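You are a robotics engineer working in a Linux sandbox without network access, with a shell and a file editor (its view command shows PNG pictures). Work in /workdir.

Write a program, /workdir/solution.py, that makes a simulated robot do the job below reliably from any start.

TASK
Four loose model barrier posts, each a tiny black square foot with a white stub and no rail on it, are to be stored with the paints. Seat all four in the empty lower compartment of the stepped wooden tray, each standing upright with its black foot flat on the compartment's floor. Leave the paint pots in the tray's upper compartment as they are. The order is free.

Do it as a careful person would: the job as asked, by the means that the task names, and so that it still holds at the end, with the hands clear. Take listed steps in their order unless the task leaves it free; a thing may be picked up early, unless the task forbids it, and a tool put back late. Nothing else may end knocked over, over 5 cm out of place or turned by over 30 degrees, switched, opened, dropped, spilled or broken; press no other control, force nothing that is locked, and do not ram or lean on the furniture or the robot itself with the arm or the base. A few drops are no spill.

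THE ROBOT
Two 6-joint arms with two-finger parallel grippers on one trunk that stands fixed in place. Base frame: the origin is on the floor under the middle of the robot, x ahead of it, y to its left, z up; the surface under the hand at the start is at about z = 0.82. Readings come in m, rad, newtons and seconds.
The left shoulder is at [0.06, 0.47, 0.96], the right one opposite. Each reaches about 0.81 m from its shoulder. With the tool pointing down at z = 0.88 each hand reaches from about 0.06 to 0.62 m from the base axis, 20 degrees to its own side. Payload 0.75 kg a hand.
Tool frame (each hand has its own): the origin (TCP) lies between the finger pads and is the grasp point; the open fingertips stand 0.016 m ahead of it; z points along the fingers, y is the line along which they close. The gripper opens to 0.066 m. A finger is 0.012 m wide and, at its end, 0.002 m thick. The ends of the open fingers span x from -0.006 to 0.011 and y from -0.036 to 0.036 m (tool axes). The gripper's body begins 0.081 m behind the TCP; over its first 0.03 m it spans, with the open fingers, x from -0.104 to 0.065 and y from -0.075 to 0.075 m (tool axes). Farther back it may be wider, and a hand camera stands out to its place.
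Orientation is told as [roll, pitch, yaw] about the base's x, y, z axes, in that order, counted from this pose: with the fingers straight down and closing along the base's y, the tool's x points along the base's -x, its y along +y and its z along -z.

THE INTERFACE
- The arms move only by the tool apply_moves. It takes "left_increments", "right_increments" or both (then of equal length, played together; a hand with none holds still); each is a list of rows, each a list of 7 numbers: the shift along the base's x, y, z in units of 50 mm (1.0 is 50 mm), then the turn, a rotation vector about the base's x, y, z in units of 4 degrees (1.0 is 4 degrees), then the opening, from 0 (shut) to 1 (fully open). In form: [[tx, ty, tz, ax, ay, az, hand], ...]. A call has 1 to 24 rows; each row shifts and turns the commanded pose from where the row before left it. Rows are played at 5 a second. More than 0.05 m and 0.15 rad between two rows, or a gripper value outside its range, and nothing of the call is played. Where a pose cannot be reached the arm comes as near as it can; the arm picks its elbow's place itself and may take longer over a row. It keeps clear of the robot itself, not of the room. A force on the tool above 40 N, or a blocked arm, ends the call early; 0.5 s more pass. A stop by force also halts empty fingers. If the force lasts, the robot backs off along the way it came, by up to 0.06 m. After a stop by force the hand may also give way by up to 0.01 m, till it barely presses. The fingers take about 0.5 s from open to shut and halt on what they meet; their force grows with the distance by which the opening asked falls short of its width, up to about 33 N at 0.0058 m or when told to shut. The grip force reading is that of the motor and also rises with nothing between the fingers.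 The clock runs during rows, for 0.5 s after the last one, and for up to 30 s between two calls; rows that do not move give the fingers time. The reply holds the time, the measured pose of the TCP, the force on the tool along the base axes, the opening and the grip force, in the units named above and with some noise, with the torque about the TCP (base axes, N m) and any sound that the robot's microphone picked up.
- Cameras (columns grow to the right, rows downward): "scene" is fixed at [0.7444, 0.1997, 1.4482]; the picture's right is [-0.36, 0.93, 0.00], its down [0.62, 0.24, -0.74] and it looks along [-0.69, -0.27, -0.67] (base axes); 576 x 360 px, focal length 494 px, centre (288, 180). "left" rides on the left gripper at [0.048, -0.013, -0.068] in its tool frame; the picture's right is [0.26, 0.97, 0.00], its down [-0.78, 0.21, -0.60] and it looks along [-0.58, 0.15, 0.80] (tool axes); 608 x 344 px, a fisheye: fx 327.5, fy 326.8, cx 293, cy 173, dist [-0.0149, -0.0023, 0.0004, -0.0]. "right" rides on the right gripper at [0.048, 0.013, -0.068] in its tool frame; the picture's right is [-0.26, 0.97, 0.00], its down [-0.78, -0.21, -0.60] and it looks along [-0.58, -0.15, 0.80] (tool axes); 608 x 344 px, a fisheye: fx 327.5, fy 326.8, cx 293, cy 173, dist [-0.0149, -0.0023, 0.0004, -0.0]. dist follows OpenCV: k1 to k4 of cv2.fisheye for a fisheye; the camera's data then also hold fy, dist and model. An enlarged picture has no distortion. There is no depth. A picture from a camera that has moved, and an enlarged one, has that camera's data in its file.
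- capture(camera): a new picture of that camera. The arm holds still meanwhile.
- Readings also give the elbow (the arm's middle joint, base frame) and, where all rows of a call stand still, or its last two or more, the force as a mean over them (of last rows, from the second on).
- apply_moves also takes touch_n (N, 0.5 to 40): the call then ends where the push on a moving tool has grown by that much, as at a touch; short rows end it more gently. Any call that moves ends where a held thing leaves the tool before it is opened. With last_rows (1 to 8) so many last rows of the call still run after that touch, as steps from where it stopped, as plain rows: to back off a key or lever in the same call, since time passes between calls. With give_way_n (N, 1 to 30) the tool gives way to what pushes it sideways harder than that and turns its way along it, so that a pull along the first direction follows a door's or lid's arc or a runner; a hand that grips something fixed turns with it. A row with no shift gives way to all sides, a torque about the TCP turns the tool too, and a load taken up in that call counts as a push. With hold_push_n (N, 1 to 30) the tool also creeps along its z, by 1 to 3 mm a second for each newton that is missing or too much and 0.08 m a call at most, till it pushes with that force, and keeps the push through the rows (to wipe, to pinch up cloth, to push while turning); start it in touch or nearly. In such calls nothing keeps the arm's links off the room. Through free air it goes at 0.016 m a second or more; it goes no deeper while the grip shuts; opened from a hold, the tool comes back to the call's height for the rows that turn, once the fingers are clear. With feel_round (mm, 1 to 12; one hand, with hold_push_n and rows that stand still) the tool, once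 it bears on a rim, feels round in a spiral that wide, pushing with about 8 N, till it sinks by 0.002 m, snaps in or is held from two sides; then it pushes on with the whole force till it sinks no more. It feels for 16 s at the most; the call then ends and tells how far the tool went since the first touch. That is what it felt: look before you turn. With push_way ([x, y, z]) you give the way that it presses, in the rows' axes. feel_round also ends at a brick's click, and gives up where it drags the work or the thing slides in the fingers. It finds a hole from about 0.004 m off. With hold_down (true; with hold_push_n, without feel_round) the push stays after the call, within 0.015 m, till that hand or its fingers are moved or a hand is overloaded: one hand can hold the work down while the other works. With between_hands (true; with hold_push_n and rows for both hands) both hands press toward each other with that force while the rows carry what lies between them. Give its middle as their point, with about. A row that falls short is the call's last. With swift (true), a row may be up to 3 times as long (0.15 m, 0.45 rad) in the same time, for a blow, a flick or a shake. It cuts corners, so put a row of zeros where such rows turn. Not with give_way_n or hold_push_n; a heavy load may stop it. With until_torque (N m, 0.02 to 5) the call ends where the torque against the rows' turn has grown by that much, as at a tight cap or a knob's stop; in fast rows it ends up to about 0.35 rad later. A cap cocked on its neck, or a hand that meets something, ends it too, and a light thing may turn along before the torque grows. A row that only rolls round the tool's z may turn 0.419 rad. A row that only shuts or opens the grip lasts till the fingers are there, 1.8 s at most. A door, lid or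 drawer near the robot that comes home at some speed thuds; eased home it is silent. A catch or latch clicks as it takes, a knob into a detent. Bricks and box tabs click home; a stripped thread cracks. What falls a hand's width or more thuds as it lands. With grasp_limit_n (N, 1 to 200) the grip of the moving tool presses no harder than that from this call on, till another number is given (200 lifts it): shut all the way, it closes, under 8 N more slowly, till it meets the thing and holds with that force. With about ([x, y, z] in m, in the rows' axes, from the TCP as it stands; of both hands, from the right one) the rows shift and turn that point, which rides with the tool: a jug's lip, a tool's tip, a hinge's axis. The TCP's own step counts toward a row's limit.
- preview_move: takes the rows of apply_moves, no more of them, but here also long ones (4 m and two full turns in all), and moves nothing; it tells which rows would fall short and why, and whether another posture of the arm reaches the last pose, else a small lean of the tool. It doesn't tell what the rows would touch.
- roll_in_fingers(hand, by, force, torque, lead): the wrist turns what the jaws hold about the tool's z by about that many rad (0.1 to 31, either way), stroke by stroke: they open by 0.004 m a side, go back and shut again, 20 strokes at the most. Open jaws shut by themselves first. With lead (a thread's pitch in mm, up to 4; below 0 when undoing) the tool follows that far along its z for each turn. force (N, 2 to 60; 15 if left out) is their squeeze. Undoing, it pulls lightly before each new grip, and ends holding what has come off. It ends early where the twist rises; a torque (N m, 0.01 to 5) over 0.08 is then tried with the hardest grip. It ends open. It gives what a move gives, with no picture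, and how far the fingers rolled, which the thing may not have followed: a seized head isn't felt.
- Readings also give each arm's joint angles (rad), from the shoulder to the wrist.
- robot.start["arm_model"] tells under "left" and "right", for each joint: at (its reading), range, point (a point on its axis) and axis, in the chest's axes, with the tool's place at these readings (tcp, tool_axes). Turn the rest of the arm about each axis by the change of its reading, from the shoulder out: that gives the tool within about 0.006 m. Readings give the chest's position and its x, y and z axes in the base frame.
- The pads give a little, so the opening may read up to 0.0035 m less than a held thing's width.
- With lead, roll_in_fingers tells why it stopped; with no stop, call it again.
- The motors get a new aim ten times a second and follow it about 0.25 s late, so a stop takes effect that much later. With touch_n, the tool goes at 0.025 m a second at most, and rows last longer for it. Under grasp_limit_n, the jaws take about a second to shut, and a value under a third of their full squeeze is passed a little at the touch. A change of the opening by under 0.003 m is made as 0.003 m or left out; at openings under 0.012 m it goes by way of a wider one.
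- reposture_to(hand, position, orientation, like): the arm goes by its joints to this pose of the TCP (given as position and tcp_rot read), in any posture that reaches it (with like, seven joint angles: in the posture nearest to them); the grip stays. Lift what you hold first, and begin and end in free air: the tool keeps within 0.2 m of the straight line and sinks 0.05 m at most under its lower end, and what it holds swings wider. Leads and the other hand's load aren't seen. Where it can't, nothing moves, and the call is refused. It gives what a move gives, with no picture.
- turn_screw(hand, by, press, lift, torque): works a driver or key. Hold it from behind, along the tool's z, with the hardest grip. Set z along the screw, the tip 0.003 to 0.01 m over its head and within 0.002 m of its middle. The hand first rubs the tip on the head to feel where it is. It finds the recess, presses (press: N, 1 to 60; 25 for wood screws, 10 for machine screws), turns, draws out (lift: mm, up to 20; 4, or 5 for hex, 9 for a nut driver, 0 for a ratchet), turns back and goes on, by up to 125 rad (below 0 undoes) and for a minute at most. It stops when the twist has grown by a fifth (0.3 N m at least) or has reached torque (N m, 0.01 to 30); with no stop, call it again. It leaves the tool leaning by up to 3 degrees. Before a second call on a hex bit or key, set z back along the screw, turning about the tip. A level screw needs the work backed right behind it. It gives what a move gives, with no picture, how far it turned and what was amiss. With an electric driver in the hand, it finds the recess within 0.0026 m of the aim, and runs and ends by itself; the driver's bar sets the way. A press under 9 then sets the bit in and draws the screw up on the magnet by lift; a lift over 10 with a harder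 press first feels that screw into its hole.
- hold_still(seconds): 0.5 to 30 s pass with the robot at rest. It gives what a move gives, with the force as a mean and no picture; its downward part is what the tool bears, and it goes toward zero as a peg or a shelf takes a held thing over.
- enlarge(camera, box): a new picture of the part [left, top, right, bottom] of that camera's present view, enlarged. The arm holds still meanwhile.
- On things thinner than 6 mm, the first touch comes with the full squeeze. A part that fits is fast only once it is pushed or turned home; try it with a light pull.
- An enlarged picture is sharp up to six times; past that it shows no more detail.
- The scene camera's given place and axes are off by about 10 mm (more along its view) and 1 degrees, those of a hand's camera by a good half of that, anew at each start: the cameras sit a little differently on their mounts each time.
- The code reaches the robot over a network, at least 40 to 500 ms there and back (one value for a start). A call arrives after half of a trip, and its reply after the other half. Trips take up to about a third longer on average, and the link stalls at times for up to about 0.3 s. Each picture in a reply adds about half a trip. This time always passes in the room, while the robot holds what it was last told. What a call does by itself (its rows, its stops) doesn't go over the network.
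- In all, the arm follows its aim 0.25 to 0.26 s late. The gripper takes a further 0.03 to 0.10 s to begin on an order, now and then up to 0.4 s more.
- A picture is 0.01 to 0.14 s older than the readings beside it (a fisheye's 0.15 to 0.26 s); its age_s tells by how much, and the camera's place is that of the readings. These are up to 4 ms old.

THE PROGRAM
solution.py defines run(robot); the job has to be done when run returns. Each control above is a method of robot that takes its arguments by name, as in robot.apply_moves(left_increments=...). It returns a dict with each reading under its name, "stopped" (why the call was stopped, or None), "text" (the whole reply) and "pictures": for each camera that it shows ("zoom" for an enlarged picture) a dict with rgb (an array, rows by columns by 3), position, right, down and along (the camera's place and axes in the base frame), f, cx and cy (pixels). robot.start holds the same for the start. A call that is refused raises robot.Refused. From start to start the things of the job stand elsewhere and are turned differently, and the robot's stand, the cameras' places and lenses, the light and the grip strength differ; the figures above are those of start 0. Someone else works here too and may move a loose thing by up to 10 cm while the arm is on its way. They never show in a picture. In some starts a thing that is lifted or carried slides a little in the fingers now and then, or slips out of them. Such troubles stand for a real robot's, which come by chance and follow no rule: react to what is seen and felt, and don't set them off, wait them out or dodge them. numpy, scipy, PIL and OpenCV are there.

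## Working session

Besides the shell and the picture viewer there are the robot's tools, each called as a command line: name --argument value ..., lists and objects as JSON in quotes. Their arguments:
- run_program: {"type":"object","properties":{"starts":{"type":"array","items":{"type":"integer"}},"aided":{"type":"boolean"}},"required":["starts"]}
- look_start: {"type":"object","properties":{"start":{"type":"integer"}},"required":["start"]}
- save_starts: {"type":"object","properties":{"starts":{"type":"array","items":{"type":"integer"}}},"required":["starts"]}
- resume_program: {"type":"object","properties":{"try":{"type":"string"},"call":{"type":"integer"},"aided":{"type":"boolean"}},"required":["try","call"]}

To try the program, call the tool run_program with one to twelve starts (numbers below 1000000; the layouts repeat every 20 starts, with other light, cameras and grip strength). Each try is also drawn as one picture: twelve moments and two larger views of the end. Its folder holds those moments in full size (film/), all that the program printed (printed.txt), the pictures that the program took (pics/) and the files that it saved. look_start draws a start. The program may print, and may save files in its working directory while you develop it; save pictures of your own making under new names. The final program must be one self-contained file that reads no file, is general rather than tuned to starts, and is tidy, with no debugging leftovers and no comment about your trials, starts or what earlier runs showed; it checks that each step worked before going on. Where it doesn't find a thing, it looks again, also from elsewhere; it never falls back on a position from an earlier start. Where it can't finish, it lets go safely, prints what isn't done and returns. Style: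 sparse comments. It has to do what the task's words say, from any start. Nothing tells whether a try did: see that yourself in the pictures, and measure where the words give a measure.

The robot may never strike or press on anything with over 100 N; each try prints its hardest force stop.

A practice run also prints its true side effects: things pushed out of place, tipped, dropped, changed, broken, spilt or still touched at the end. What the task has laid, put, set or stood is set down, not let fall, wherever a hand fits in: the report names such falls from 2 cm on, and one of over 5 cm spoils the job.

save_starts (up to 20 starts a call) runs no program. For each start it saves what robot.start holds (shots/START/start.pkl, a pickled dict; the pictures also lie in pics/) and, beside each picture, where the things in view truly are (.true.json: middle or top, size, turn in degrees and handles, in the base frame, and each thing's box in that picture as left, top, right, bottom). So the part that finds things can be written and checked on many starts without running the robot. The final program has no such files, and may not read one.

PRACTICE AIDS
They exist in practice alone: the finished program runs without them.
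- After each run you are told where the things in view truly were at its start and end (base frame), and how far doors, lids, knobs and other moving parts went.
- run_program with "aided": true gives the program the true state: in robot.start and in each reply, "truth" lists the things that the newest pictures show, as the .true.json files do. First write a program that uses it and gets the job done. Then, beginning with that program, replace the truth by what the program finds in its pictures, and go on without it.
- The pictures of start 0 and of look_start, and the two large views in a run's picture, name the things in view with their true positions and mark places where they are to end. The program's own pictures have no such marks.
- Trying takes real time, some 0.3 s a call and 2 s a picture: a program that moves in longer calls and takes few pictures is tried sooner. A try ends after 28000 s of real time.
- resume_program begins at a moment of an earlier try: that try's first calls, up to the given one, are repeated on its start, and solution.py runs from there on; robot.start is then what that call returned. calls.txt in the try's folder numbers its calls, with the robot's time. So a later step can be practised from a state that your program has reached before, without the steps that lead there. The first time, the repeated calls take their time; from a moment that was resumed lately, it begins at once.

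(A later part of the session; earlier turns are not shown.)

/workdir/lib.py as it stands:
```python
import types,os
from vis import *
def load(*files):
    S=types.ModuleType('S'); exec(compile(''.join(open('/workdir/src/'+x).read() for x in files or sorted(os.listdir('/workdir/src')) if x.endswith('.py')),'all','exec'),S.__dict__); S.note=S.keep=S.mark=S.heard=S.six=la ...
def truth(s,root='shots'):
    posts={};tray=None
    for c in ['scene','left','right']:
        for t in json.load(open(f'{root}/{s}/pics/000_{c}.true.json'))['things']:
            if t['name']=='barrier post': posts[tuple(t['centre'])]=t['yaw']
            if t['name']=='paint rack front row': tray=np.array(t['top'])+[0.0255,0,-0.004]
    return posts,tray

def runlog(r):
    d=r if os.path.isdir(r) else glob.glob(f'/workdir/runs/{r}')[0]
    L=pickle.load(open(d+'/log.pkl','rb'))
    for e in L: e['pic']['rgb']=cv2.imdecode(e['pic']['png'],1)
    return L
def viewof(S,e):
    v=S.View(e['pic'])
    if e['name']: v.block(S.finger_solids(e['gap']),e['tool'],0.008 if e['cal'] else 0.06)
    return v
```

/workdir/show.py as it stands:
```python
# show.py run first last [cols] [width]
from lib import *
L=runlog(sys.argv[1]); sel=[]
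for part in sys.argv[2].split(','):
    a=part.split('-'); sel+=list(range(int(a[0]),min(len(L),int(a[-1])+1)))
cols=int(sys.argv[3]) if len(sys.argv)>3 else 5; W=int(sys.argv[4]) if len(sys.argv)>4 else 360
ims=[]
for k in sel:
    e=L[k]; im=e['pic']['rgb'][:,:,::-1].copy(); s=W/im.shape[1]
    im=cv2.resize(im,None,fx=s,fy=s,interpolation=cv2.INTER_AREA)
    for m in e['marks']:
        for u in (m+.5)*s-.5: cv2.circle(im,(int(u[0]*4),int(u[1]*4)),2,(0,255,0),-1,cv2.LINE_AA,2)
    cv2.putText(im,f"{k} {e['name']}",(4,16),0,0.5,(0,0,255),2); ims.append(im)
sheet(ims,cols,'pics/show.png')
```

run_program --starts '[12,7]' --aided true

```text
start 12: the program ran to its end; ended at 830 s after 318 calls; force stops 0; side effects: none; picture: runs/013_start12/film.png
truly, at the start (base frame, m): barrier post middle [0.332, 0.145, 0.829], turned -62.0 degrees; paint rack front row top [0.374, -0.05, 0.824], turned -90.0 degrees; barrier post middle [0.203, -0.081, 0.829], turned 47.0 degrees; barrier post middle [0.309, -0.065, 0.829], turned -117.0 degrees; barrier post middle [0.294, -0.272, 0.829], turned -172.0 degrees; yellow ochre pot lid middle [0.428, 0.054, 0.908], turned -100.0 degrees; red oxide pot lid middle [0.428, 0.002, 0.908], turned -93.0 degrees; dusty sand pot lid middle [0.428, -0.154, 0.908], turned -102.0 degrees; slate blue pot lid middle [0.428, -0.102, 0.908], turned -79.0 degrees; moss green pot lid middle [0.428, -0.05, 0.908], turned -86.0 degrees; yellow ochre paint pot middle [0.427, 0.054, 0.885], turned -100.0 degrees; red oxide paint pot middle [0.427, 0.002, 0.885], turned -93.0 degrees; dusty sand paint pot middle [0.427, -0.154, 0.885], turned -102.0 degrees; slate blue paint pot middle [0.427, -0.102, 0.885], turned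 -79.0 degrees; moss green paint pot middle [0.427, -0.05, 0.885], turned -86.0 degrees; paint rack middle [0.4, -0.05, 0.852], turned -90.0 degrees
truly, at the end (base frame, m): barrier post middle [0.373, 0.038, 0.834], turned 0.0 degrees; paint rack front row top [0.375, -0.05, 0.824], turned -90.0 degrees; barrier post middle [0.375, -0.088, 0.834], turned 0.0 degrees; barrier post middle [0.374, -0.136, 0.834], turned 180.0 degrees; barrier post middle [0.372, -0.003, 0.834], turned -180.0 degrees; diorama base board middle [0.31, 0.43, 0.824], turned -90.0 degrees; ruler middle [0.48, 0.43, 0.821], turned -90.0 degrees; dusty sand pot lid middle [0.428, -0.154, 0.908], turned -102.0 degrees; dusty sand paint pot middle [0.428, -0.154, 0.885], turned -102.0 degrees; slate blue pot lid middle [0.428, -0.102, 0.908], turned -79.0 degrees; slate blue paint pot middle [0.428, -0.102, 0.885], turned -79.0 degrees; sanding block middle [0.53, 0.21, 0.835], turned 0.0 degrees; glued barrier rail middle [0.59, -0.391, 0.836], turned -106.0 degrees; glued barrier post middle [0.58, -0.458, 0.832], turned -100.0 degrees; yellow ochre pot lid middle [0.428, 0.054, 0.908], turned -100.0 degrees; moss green pot lid middle [0.428, -0.05, 0.908], turned -86.0 degrees
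truly, parts that move: drying box power key slides from 0 (shut) to 2 (open) mm: -0 at the start, -0 to -0 on the way, -0 at the end; drying box door turns from 0 (shut) to 110 (open) degrees: 0 at the start, 0 to 0 on the way, 0 at the end
] gap 0.0105
740s v128 target <-122 50 3 h0 t20.0> 29.2
740s v128   convey 0 2
747s v129   anchor 0.78 change [-7.4 13.7 7.2 4.7 1.4 2.0] error [-0.8 8.7 10.7 -0.0 -3.0 3.4]
747s v130   held 0.84 [0.0 -0.1 0.1 -0.0 0.0 -0.1] gap 0.0105
751s v131   anchor 0.73 change [-2.4 1.5 -0.6 -0.1 -0.7 0.1] error [-3.2 10.2 10.1 -0.1 -3.7 3.5]
751s v132   held 0.98 [0.0 0.0 -0.1 0.0 0.0 -0.0] gap 0.0105
751s v132   miss [1.8 -1.1 -10.1 0.2 0.7 0.2]
755s v132   down [-0.2 0.8 3.8 0.1 -0.7 0.5] [-2.7, -0.2, 9.2]
755s v133   anchor 0.75 change [-1.4 -0.3 -0.5 -0.0 -0.3 0.0] error [-4.6 9.9 9.6 -0.1 -4.0 3.5]
755s v134   held 0.88 [0.0 0.0 -0.1 -0.1 0.3 -0.1] gap 0.0105
755s v134   miss [1.4 -0.9 -0.6 -0.1 0.7 -0.6]
760s v135   sight 0.76 [-0.9 1.8 1.0 -0.4 -0.0 0.6]
760s v135 choose <277 1 820 h2 t0.0> 1.2 left lean 18 narrow False
779s v136   sight 0 [4.9 1.7 2.1 -0.4 0.3 -0.8]
781s v137   sight 0.8 [0.0 -0.7 0.3 -0.2 0.2 -0.1]
781s v137   miss [1.6 -0.2 0.3 0.2 -0.1 0.4]
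783s v138   sight 0.81 [-0.3 0.0 -0.0 -0.1 0.1 -0.1]
783s v138   miss [-1.1 -0.1 -1.8 0.1 0.2 -0.4]
785s v138   shut 0.0105 0.01128
786s v139   held 0.75 [-1.3 0.1 -1.9 -0.1 -0.4 -0.2] gap 0.0105
786s v139 target <-27 50 4 h0 t0.0> 1.3
786s v139   convey 0 2
788s v140   anchor 0.95 change [-0.1 1.9 0.1 -0.6 0.6 -0.0] error [-2.3 1.9 0.7 -0.1 1.3 0.0]
788s v141   held 0.68 [0.0 0.0 -0.1 -0.1 -0.0 -0.0] gap 0.0105
793s v142   anchor 0.88 change [0.2 0.1 -0.6 0.1 0.0 0.0] error [-2.1 2.0 0.2 -0.0 1.3 0.1]
793s v143   held 0.69 [0.0 0.0 -0.1 0.2 -0.3 0.0] gap 0.0105
793s v143   miss [-0.7 -1.4 -7.8 0.1 0.3 0.1]
796s v143   down [-1.1 -2.3 3.6 -0.3 0.1 -0.0] [-8.5, 15.4, 4.4]
796s v144   anchor 0.86 change [-0.2 -0.0 -0.3 0.1 -0.0 0.1] error [-2.3 1.9 -0.1 0.1 1.2 0.1]
796s v145   held 0.69 [-0.0 -0.0 0.0 0.0 -0.1 0.0] gap 0.0105
796s v145   miss [0.8 2.4 -0.9 0.3 0.1 -0.0]
803s v146   sight 0.72 [-1.0 -2.8 0.5 -0.1 0.4 0.1]
807s v147   anchor 0.93 change [1.4 -2.0 3.8 -0.4 0.2 -0.1] error [-1.2 -0.2 3.1 -0.1 1.1 0.0]
807s v148   spot [371  40 824] 0.9 <370 40 826 h1 t0.2>
807s v149   spot [ 375 -136  824] 0.79 <374 -135 826 h1 t0.7>
807s v150   spot [371  -2 824] 0.91 <370 -2 826 h1 t0.2>
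823s v151   anchor 0.95 change [11.9 -11.7 -9.7 -4.0 0.9 -2.5] error [7.3 -2.0 -1.0 -3.8 -3.1 1.0]
823s v152   spot [376 -87 824] 0.88 <375 -87 826 h1 t0.2>
823s v152 survey <370 40 824 h1 t0.0> <374 -135 824 h1 t0.0> <370 -2 824 h1 t0.0> <375 -87 824 h1 t0.0>
All four posts stand in the tray's lower compartment.
cpu 444

start 7: the program ran to its end; ended at 1362 s after 532 calls; force stops 0; side effects: post tipped; picture: runs/013_start7/film.png
truly, at the start (base frame, m): barrier post middle [0.434, 0.237, 0.829], turned 27.0 degrees; paint rack front row top [0.474, 0.0, 0.824], turned -90.0 degrees; barrier post middle [0.405, 0.182, 0.829], turned 80.0 degrees; barrier post middle [0.368, -0.003, 0.829], turned 11.0 degrees; barrier post middle [0.463, -0.232, 0.829], turned 147.0 degrees; dusty sand pot lid middle [0.528, -0.104, 0.908], turned -102.0 degrees; slate blue pot lid middle [0.528, -0.052, 0.908], turned -79.0 degrees; dusty sand paint pot middle [0.527, -0.104, 0.885], turned -102.0 degrees; slate blue paint pot middle [0.527, -0.052, 0.885], turned -79.0 degrees; moss green pot lid middle [0.528, 0.0, 0.908], turned -86.0 degrees; moss green paint pot middle [0.527, 0.0, 0.885], turned -86.0 degrees; red oxide pot lid middle [0.528, 0.052, 0.908], turned -93.0 degrees; paint rack middle [0.5, 0.0, 0.852], turned -90.0 degrees; yellow ochre pot lid middle [0.528, 0.104, 0.908], turned -100.0 degrees; red oxide paint pot middle [0.527, 0.052, 0.885], turned -93.0 degrees; yellow ochre paint pot middle [0.527, 0.104, 0.885], turned -100.0 degrees
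truly, at the end (base frame, m): barrier post middle [0.475, 0.086, 0.834], turned 180.0 degrees; paint rack front row top [0.474, 0.0, 0.824], turned -90.0 degrees; barrier post middle [0.474, 0.038, 0.834], turned 180.0 degrees; barrier post middle [0.411, -0.062, 0.826], turned -59.0 degrees; barrier post middle [0.474, -0.089, 0.834], turned 0.0 degrees; diorama base board middle [0.41, 0.48, 0.824], turned -90.0 degrees; ruler middle [0.58, 0.48, 0.821], turned -90.0 degrees; yellow ochre pot lid middle [0.527, 0.104, 0.908], turned -100.0 degrees; dusty sand pot lid middle [0.527, -0.104, 0.908], turned -102.0 degrees
truly, parts that move: drying box power key slides from 0 (shut) to 2 (open) mm: -0 at the start, -0 to -0 on the way, -0 at the end; drying box door turns from 0 (shut) to 110 (open) degrees: 0 at the start, 0 to 0 on the way, 0 at the end
59 t110.2> 45.1 left lean 72 narrow False
1217s v209   sight 0 [8.2 6.8 -0.8 -43.5 72.7 -30.0]
Looking again: a post has moved.
1228s v210   anchor 0.81 change [-1.7 2.5 0.4 1.3 0.7 0.1] error [-1.5 9.8 3.1 0.7 -0.8 -0.1]
1228s v211   spot [474 -86 824] 0.85 <475 -87 825 h-0 t0.9>
1228s v212   spot [474  41 824] 0.78 <475 41 824 h-0 t0.9>
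1242s v213   anchor 0.84 change [-2.1 -2.6 -4.6 -7.2 -2.9 0.4] error [1.0 -6.5 3.4 0.8 -1.1 1.7]
1242s v214   spot [475  89 824] 0.81 <475 89 827 h0 t1.0>
1251s v215   anchor 0.78 change [-0.9 0.5 3.3 -1.2 0.1 0.0] error [0.1 -6.0 6.6 -0.4 -0.9 1.8]
1251s v216   spot [405 448 820] 0.72 None
1262s v217   anchor 0.96 change [0.6 0.9 -1.2 0.8 0.2 0.2] error [0.7 -5.0 5.4 0.4 -0.7 2.0]
1269s v218   anchor 0.81 change [1.4 0.4 -0.9 0.2 -0.7 -0.4] error [2.1 -4.6 4.5 0.5 -1.4 1.6]
1279s v219   anchor 0.82 change [0.2 -0.0 1.2 0.3 0.1 0.0] error [-1.3 9.8 4.3 1.0 -0.7 -0.1]
1287s v220   anchor 0.99 change [0.8 0.1 -1.5 -0.4 0.0 -0.4] error [-0.5 9.8 2.9 0.6 -0.7 -0.5]
1294s v221   anchor 0.92 change [0.7 0.3 0.2 -0.5 -0.6 0.2] error [0.2 10.2 3.0 0.1 -1.3 -0.2]
1303s v222   anchor 0.84 change [0.7 3.0 1.3 0.6 -0.1 -0.2] error [2.8 -1.7 5.8 1.2 -1.5 1.4]
1306s v223   anchor 0.97 change [0.1 0.9 -2.7 0.1 0.0 -0.0] error [3.0 -0.7 3.1 1.2 -1.5 1.4]
1311s v224   anchor failed
1314s v225   anchor 0.91 change [-0.8 0.4 -1.4 0.6 -0.3 -0.0] error [2.2 -0.3 1.7 1.9 -1.9 1.4]
1320s v226   anchor 0.96 change [0.1 -2.5 0.9 -0.0 0.0 0.1] error [0.4 7.7 3.9 0.1 -1.2 -0.2]
1324s v227   anchor 1 change [-0.2 -0.8 -1.0 -0.6 -0.3 0.0] error [0.1 6.9 2.9 -0.5 -1.5 -0.2]
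1324s v228   spot [414 -62 820] 0.88 <417 -67 830 h-60 t110.6>
1324s v228 survey <475 -87 824 h-0 t0.0> <475 41 824 h-0 t0.0> <475 89 824 h0 t0.0> <417 -67 829 h-59 t110.2>
1324s v228 choose <417 -67 829 h-59 t110.2> 48.9 left lean -72 narrow False
1338s v229   sight 0 [10.0 6.0 -2.0 2.8 -0.1 1.2]
1342s v230   sight 0.78 [0.3 -0.3 0.8 0.3 0.2 0.3]
1342s v230   miss [-0.2 -0.5 -0.1 -0.4 0.3 -0.3]
1344s v230   shut 0.0106 0.01128
1350s v231   down [-1.7 2.1 3.1 -0.4 0.0 -0.1] [2.7, -3.8, 5.5]
1351s v231   down [-0.3 -0.3 -0.1 0.0 -0.1 0.1] [2.6, -3.2, 5.0]
1352s v231   down [0.0 0.0 -0.2 0.0 0.0 0.0] [2.9, -4.1, 4.9]
1353s v231   down [-0.2 0.0 0.2 0.0 0.0 0.0] [3.1, -3.3, 6.5]
1354s v231   down [0.1 -0.5 2.5 -0.1 -0.1 -0.2] [0.4, -1.2, 8.4]
Looking again: the post is not seen between the fingers.
Not done: 3 of 4 posts are seated, 0 could not be seated and 1 were not found.
cpu 608
```

```bash
cd /workdir; grep -v "anchor\|down \[\|convey" runs/013_start12/printed.txt | cut -c1-170 | head -120
```

```text
5s v-1 scene tray None 0
18s v1 calib left 0.96 [2.9 -0.0 3.0 0.2 0.1 -0.4]
18s v2 hand tray <405 -47 819 h1 t1.1> 0.9215
35s v3 calib right 0.99 [-0.8 5.8 -4.0 -0.1 0.1 0.2]
45s v6   spot [327 146 820] 0.95 <327 146 822 h119 t0.6>
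45s v7   spot [308 -66 820] 0.92 <308 -65 822 h64 t0.4>
73s v11   spot [ 297 -273  820] 0.9 <297 -272 821 h9 t0.6>
125s v19   spot [204 -85 820] 0.75 <203 -82 820 h48 t0.6>
125s v19 survey <327 146 820 h119 t0.0> <308 -64 820 h64 t0.0> <297 -272 820 h9 t0.0> <203 -82 820 h48 t0.0>
125s v19 choose <327 146 820 h119 t0.0> 0.4 left lean 18 narrow False
138s v20   sight 0.77 [-0.5 -0.2 1.4 -1.4 -0.0 -0.1]
141s v21   sight 0.83 [0.0 -0.5 0.8 0.1 0.4 -0.2]
141s v21   miss [-0.4 -1.0 1.0 0.4 0.7 0.2]
143s v21   shut 0.0105 0.01128
145s v22   held 0.77 [1.2 0.1 -0.2 -0.1 -0.3 -0.1] gap 0.0105
145s v22 target <-27 90 4 h-180 t0.0> 0.3
150s v24   held 0.7 [0.0 0.0 0.2 0.0 0.5 -0.0] gap 0.0105
154s v26   held 0.7 [-0.1 0.0 0.1 0.0 -0.2 0.0] gap 0.0105
154s v26   miss [-0.6 -0.5 -8.5 -0.0 0.2 0.1]
158s v28   held 0.7 [-0.0 0.0 -0.0 -0.0 -0.2 0.0] gap 0.0105
158s v28   miss [-0.0 1.2 -0.6 0.2 0.7 0.1]
165s v29   sight 0.73 [0.2 -1.2 0.1 -0.2 0.3 -0.1]
165s v29 choose <308 -64 820 h64 t0.0> 0.4 right lean 18 narrow False
Looking again: a post is not where it was expected.
183s v32   spot [270 -22 820] 0.79 <274 -12 824 h63 t0.3>
196s v34   spot [ 295 -264  820] 0.9 <294 -264 825 h9 t1.2>
196s v35   spot [201 -68 820] 0.87 None
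196s v36   spot [201 -68 820] 0.86 None
226s v39   spot [371  39 824] 0.88 <370 40 827 h1 t0.2>
312s v51   spot [203 -85 820] 0.74 <202 -82 820 h48 t0.5>
312s v51 survey <274 -12 820 h63 t0.0> <294 -264 820 h9 t0.0> <370 40 824 h1 t0.0> <202 -82 820 h48 t0.0>
312s v51 choose <274 -12 820 h63 t0.0> 0.4 right lean 18 narrow False
321s v52   sight 0 [11.5 -7.7 0.1 -1.8 0.1 -1.9]
324s v53   sight 0.84 [0.4 0.3 0.2 0.0 0.2 -0.0]
324s v53   miss [1.1 0.6 1.4 -0.0 0.2 -0.0]
326s v53   shut 0.0105 0.01128
328s v54   held 0.87 [2.9 -0.2 0.4 0.4 -0.2 -0.4] gap 0.0105
328s v54 DROP [0, 1, 0] 45
Looking again: dropped on purpose.
343s v56   spot [370  40 824] 0.8 <369 40 827 h2 t0.5>
343s v57   spot [258 -75 820] 0.93 <256 -73 824 h140 t0.7>
357s v59   spot [ 294 -273  820] 0.87 <292 -273 825 h9 t0.4>
357s v60   spot [199 -80 820] 0.87 None
357s v61   spot [199 -79 820] 0.87 None
381s v64   spot [747 216 820] 0.72 None
444s v71   spot [210 -74 820] 0.8 <203 -80 820 h48 t0.5>
444s v71 survey <369 40 824 h2 t0.0> <256 -73 820 h140 t0.0> <292 -273 820 h9 t0.0> <203 -80 820 h48 t0.0>
444s v71 choose <256 -73 820 h140 t0.0> 0.4 right lean 18 narrow False
457s v72   sight 0 [-0.5 -4.9 -4.1 -2.9 0.8 -2.6]
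459s v73   sight 0.83 [0.7 0.8 0.2 0.5 -0.1 0.0]
459s v73   miss [0.1 2.1 1.4 -0.5 0.2 -0.1]
462s v73   shut 0.0105 0.01128
463s v74   held 0.82 [0.2 0.1 -0.6 -0.2 -0.7 0.1] gap 0.0105
463s v74 target <-27 -90 4 h-180 t0.0> 0.3
467s v76   held 0.83 [0.1 -0.0 0.1 -0.1 0.8 -0.1] gap 0.0105
472s v78   held 0.82 [-0.1 -0.0 0.2 -0.1 -0.8 -0.0] gap 0.0105
472s v78   miss [0.5 -0.4 -8.3 -0.2 0.7 -0.6]
476s v80   held 0.82 [0.0 0.0 -0.1 -0.1 -0.0 -0.0] gap 0.0105
476s v80   miss [-0.3 -3.7 -1.4 -0.4 0.1 0.0]
481s v81   sight 0 [-1.3 4.5 0.6 -0.1 0.8 0.2]
481s v81 choose <292 -273 820 h9 t0.0> 1.2 right lean 18 narrow False
489s v82   sight 0 [0.9 4.2 -0.4 0.0 -0.9 -0.2]
491s v83   sight 0.81 [2.4 -1.7 0.6 -0.2 -0.4 -0.4]
491s v83   miss [-1.0 -1.8 2.1 0.5 -0.7 0.5]
493s v84   sight 0.81 [-0.2 -0.1 -0.2 -0.1 -0.0 -0.0]
493s v84   miss [-1.1 -0.6 0.7 0.3 -0.0 -0.2]
495s v84   shut 0.0105 0.01128
497s v85   held 0.75 [-1.9 -0.0 -0.7 -0.0 -1.2 -0.1] gap 0.0105
497s v85 DROP [1, 0, 0] -50
Looking again: dropped on purpose.
511s v87   spot [ 252 -237  820] 0.81 <243 -243 851 h-97 t107.0>
525s v89   spot [371  39 824] 0.86 <371 40 826 h1 t0.2>
537s v91   spot [ 270 -255  820] 0.78 <253 -248 849 h-108 t110.9>
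537s v92   spot [ 374 -135  824] 0.73 <373 -135 827 h1 t0.6>
537s v93   spot [ 270 -255  820] 0.77 <254 -248 849 h-108 t110.8>
562s v95   spot [749 216 820] 0.72 None
591s v99   spot [ 270 -255  820] 0.74 None
591s v100   spot [ 271 -254  820] 0.73 None
625s v104   spot [211 -75 820] 0.79 <203 -80 820 h48 t0.5>
625s v104 survey <243 -243 829 h-101 t110.2> <371 40 824 h1 t0.0> <373 -135 824 h1 t0.0> <203 -80 820 h48 t0.0>
625s v104 choose <203 -80 820 h48 t0.0> 1.2 right lean 18 narrow False
646s v105   sight 0 [4.7 -6.3 -1.5 -2.1 -0.0 -3.4]
649s v106   sight 0.89 [0.5 0.5 0.1 -0.0 0.1 -0.1]
649s v106   miss [0.1 0.4 2.2 -0.1 0.1 0.1]
650s v107   sight 0.88 [-0.1 -0.0 0.1 -0.1 -0.1 -0.0]
650s v107   miss [0.4 -0.3 -0.1 0.2 0.1 0.1]
652s v107   shut 0.0105 0.01128
654s v108   held 0.91 [1.6 -0.1 -0.5 0.1 -0.3 -0.1] gap 0.0105
654s v108 target <-27 -40 4 h0 t0.0> 1.2
657s v110   held 0.9 [-0.0 0.0 -0.0 -0.1 -0.2 -0.0] gap 0.0105
659s v112   held 0.92 [-0.0 -0.0 0.1 -0.1 0.2 0.0] gap 0.0105
659s v112   miss [2.1 0.5 -8.1 -0.2 -0.2 -0.1]
662s v114   held 0.89 [-0.0 -0.0 0.1 -0.0 -0.1 0.0] gap 0.0105
662s v114   miss [-1.9 -1.2 -0.7 -0.5 0.6 -0.5]
666s v115   sight 0.79 [0.6 2.1 0.4 0.3 0.2 0.8]
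666s v115 choose <243 -243 829 h-101 t110.2> 29.8 right lean 72 narrow False
679s v116   sight 0 [15.7 -6.7 5.9 -16.9 -81.2 29.0]
Looking again: a post has moved.
688s v118   spot [ 264 -265  820] 0.74 <251 -257 848 h-107 t107.2>
688s v119   spot [ 597 -496  820] 0.7 None
704s v121   spot [371  40 824] 0.89 <370 40 826 h1 t0.2>
715s v123   spot [ 375 -135  824] 0.89 <374 -135 826 h1 t0.9>
715s v124   spot [376 -86 824] 0.89 <374 -87 827 h2 t1.0>
715s v124 survey <251 -257 829 h-102 t110.2> <370 40 824 h1 t0.0> <374 -135 824 h1 t0.0> <374 -87 824 h2 t0.0>
715s v124 choose <251 -257 829 h-102 t110.2> 29.8 right lean 72 narrow False
731s v125   sight 0 [12.6 -6.2 -5.0 0.8 0.5 -2.5]
734s v126   sight 0.95 [0.4 0.6 -0.3 -0.5 0.4 -0.9]
734s v126   miss [-3.2 -0.2 0.0 -0.7 0.6 0.7]
736s v127   sight 0.88 [0.1 -0.1 -0.8 1.4 0.4 -0.0]
736s v127   miss [-0.0 0.4 0.5 -1.0 -1.4 -0.7]
738s v127   shut 0.0105 0.01128
740s v128   held 0.99 [1.4 0.2 0.2 -0.3 -0.7 0.2] gap 0.0105
740s v128 target <-122 50 3 h0 t20.0> 29.2
747s v130   held 0.84 [0.0 -0.1 0.1 -0.0 0.0 -0.1] gap 0.0105
751s v132   held 0.98 [0.0 0.0 -0.1 0.0 0.0 -0.0] gap 0.0105
751s v132   miss [1.8 -1.1 -10.1 0.2 0.7 0.2]
755s v134   held 0.88 [0.0 0.0 -0.1 -0.1 0.3 -0.1] gap 0.0105
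755s v134   miss [1.4 -0.9 -0.6 -0.1 0.7 -0.6]
760s v135   sight 0.76 [-0.9 1.8 1.0 -0.4 -0.0 0.6]
760s v135 choose <277 1 820 h2 t0.0> 1.2 left lean 18 narrow False
```

```bash
cd /workdir && grep -v "anchor\|down \[\|convey\|spot\|  miss" runs/013_start7/printed.txt | cut -c1-170 | head -150
```

```text
5s v-1 scene tray <493 -6 815 h-0 t0.5> 0.8278
20s v1 calib left 0.91 [-1.2 5.1 3.9 -0.1 0.2 0.2]
20s v2 hand tray <496 4 809 h-1 t1.4> 0.782
28s v3 calib right 0.99 [2.0 1.7 1.3 -0.1 0.1 0.1]
60s v12 survey <405 186 820 h80 t0.0> <366 0 820 h10 t0.0> <435 241 820 h27 t0.0> <463 -230 820 h147 t0.0>
60s v12 choose <405 186 820 h80 t0.0> 0.4 left lean 18 narrow False
70s v13   sight 0 [2.3 1.6 5.1 1.3 1.5 2.0]
73s v14   sight 0.86 [0.4 -0.6 0.8 0.4 0.0 -0.0]
76s v14   shut 0.0106 0.01128
77s v15   held 0.87 [1.7 0.1 -2.5 0.4 -1.0 0.0] gap 0.0106
77s v15 DROP [0, 1, 0] -42
Looking again: dropped on purpose.
148s v27 survey <368 -3 820 h11 t0.0> <463 -232 820 h147 t0.0> <436 242 820 h29 t0.0> <412 234 820 h119 t0.0>
148s v27 choose <368 -3 820 h11 t0.0> 0.4 right lean 18 narrow False
Looking again: a post is not where it was expected.
227s v41 survey <354 -95 820 h11 t0.0> <463 -230 820 h147 t0.0> <435 241 820 h29 t0.0> <413 234 820 h118 t0.0>
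227s v41 choose <354 -95 820 h11 t0.0> 0.4 right lean 18 narrow False
242s v42   sight 0 [1.1 2.8 7.6 0.4 2.0 -0.2]
245s v43   sight 0.86 [-0.6 0.2 0.3 -0.1 -0.2 -0.0]
247s v43   shut 0.0106 0.01128
249s v44   held 0.85 [-0.5 -0.0 -0.7 -0.2 -0.4 -0.0] gap 0.0106
249s v44 DROP [0, 1, 0] 45
Looking again: dropped on purpose.
282s v50 survey <463 -230 820 h147 t0.0> <414 235 820 h118 t0.0> <418 -72 820 h16 t0.0> <434 238 820 h30 t0.0>
282s v50 choose <463 -230 820 h147 t0.0> 0.4 right lean 18 narrow False
299s v51   sight 0 [-2.5 7.8 5.3 1.0 1.3 0.1]
302s v52   sight 0.82 [0.2 -0.2 0.5 0.3 0.1 -0.1]
304s v52   shut 0.0106 0.01128
306s v53   held 0.77 [0.0 -0.1 -3.2 0.2 -0.7 0.2] gap 0.0106
306s v53 DROP [1, 0, 0] 42.5
Looking again: dropped on purpose.
365s v63 survey <419 -73 820 h16 t0.0> <464 -239 820 h57 t0.0> <435 242 820 h29 t0.0> <413 233 820 h118 t0.0>
365s v63 choose <419 -73 820 h16 t0.0> 0.4 right lean 18 narrow False
374s v64   sight 0.84 [1.2 -1.7 1.4 0.4 0.4 -1.0]
376s v65   sight 0.83 [0.5 1.0 1.3 -0.0 -0.1 0.2]
378s v65   shut 0.0106 0.01128
380s v66   held 0.76 [0.6 0.1 0.4 -0.3 -0.4 -0.0] gap 0.0106
380s v66 DROP [1, 0, 0] -50
Looking again: dropped on purpose.
450s v77 survey <436 241 820 h29 t0.0> <421 -67 829 h-59 t110.2> <464 -240 820 h57 t0.0> <415 234 820 h119 t0.0>
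450s v77 choose <436 241 820 h29 t0.0> 0.9 left lean 18 narrow False
466s v78   sight 0 [0.3 -7.9 8.6 -1.7 1.3 0.8]
469s v79   sight 0.85 [0.1 0.0 0.5 0.1 -0.1 0.1]
471s v79   shut 0.0106 0.01128
473s v80   held 0.73 [1.3 0.2 -1.4 -0.0 -0.5 0.1] gap 0.0106
473s v80 target <-27 90 4 h180 t0.0> 0.3
483s v82   held 0.75 [0.1 -0.0 -0.0 0.2 0.3 -0.1] gap 0.0106
485s v84   held 0.82 [-0.0 0.0 -0.2 -0.0 -0.8 -0.0] gap 0.0106
487s v86   held 0.83 [0.0 -0.0 -0.0 -0.0 -0.2 0.0] gap 0.0106
492s v87   sight 0 [1.4 -3.4 0.3 0.1 0.0 -0.1]
492s v87 choose <464 -240 820 h57 t0.0> 0.4 right lean 18 narrow False
505s v88   sight 0 [-0.6 7.1 3.2 1.7 1.4 -0.1]
509s v89   sight 0.79 [0.3 0.7 0.4 -0.1 0.2 0.1]
511s v89   shut 0.0106 0.01128
513s v90   held 0.78 [2.4 -0.0 0.7 -0.1 -0.4 0.0] gap 0.0106
513s v90 target <-27 -90 4 h-0 t0.0> 0.3
518s v92   held 0.81 [0.1 -0.0 -0.0 -0.1 0.6 0.0] gap 0.0106
520s v94   held 0.81 [-0.1 0.0 0.0 -0.2 -0.7 -0.0] gap 0.0106
524s v96   held 0.82 [-0.0 -0.0 0.1 -0.0 0.1 -0.0] gap 0.0106
529s v97   sight 0.71 [-0.3 1.1 0.1 0.1 0.5 -0.1]
529s v97 choose <415 234 820 h119 t0.0> 1.7 left lean 24 narrow False
541s v98   sight 0 [-2.8 -10.0 1.4 -2.2 -0.2 -0.7]
544s v99   sight 0.78 [1.2 -0.0 0.7 0.2 0.2 -0.2]
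547s v99   shut 0.0106 0.01128
548s v100   held 0.78 [-0.8 0.2 -1.6 -0.1 -1.2 0.2] gap 0.0106
548s v100 target <-27 40 4 h180 t0.0> 1.4
556s v102   held 0.72 [0.1 -0.0 0.2 0.3 0.7 0.0] gap 0.0106
560s v104   held 0.7 [-0.1 -0.0 0.1 0.2 0.1 0.0] gap 0.0106
565s v106   held 0.68 [-0.0 -0.0 -0.0 0.1 -0.1 -0.1] gap 0.0106
573s v107   sight 0.76 [-0.6 -0.5 0.2 0.3 0.5 -0.0]
573s v107 choose <421 -67 829 h-59 t110.2> 41 left lean -72 narrow False
578s v108   sight 0.76 [-0.3 -2.5 0.2 -0.0 0.2 -0.2]
581s v109   sight 0.77 [1.1 0.7 -0.2 0.3 0.0 0.1]
582s v110   sight 0.77 [0.1 -0.0 -0.4 0.1 0.1 0.2]
585s v110   shut 0.0106 0.01128
Looking again: the post is not seen between the fingers.
709s v131 survey <474 -86 824 h-0 t0.0> <475 89 824 h-0 t0.0> <474 41 824 h-0 t0.0> <418 -67 829 h-59 t110.2>
709s v131 choose <418 -67 829 h-59 t110.2> 29.1 left lean 72 narrow False
728s v132   sight 0 [8.9 5.8 -2.1 -42.2 73.2 -28.4]
Looking again: a post has moved.
839s v151 survey <474 -87 824 h-0 t0.0> <475 41 824 h-0 t0.0> <475 89 824 h0 t0.0> <418 -67 829 h-59 t110.2>
839s v151 choose <418 -67 829 h-59 t110.2> 35.7 right lean 84 narrow False
Looking again: a post is not where it was expected.
958s v170 survey <476 -86 824 h-0 t0.0> <474 41 824 h-0 t0.0> <476 89 824 h-0 t0.0> <418 -67 829 h-59 t110.2>
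958s v170 choose <418 -67 829 h-59 t110.2> 37.1 left lean 72 narrow False
975s v171   sight 0 [8.8 6.9 -1.5 -41.6 69.7 -28.5]
Looking again: a post has moved.
1084s v189 survey <475 -87 824 h-0 t0.0> <474 40 824 h-0 t0.0> <475 89 824 h0 t0.0> <417 -65 829 h-59 t110.2>
1084s v189 choose <417 -65 829 h-59 t110.2> 43.8 right lean 84 narrow False
Looking again: a post is not where it was expected.
1200s v208 survey <476 -86 824 h-0 t0.0> <474 41 824 h-0 t0.0> <476 89 824 h-0 t0.0> <418 -67 829 h-59 t110.2>
1200s v208 choose <418 -67 829 h-59 t110.2> 45.1 left lean 72 narrow False
1217s v209   sight 0 [8.2 6.8 -0.8 -43.5 72.7 -30.0]
Looking again: a post has moved.
1324s v228 survey <475 -87 824 h-0 t0.0> <475 41 824 h-0 t0.0> <475 89 824 h0 t0.0> <417 -67 829 h-59 t110.2>
1324s v228 choose <417 -67 829 h-59 t110.2> 48.9 left lean -72 narrow False
1338s v229   sight 0 [10.0 6.0 -2.0 2.8 -0.1 1.2]
1342s v230   sight 0.78 [0.3 -0.3 0.8 0.3 0.2 0.3]
1344s v230   shut 0.0106 0.01128
Looking again: the post is not seen between the fingers.
Not done: 3 of 4 posts are seated, 0 could not be seated and 1 were not found.
cpu 608
```

```bash
cd /workdir && python3 show.py runs/013_start12 19,35,36,51,60,71,87,91,93,99,116,118,125,126,128,130,134,135 6 300; cp pics/show.png pics/a.png; python3 show.py runs/013_start7 77,108,109,110,111,131,132,151,152,171,190,209,228,229,230,231 6 300
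```

```text
(no output)
```

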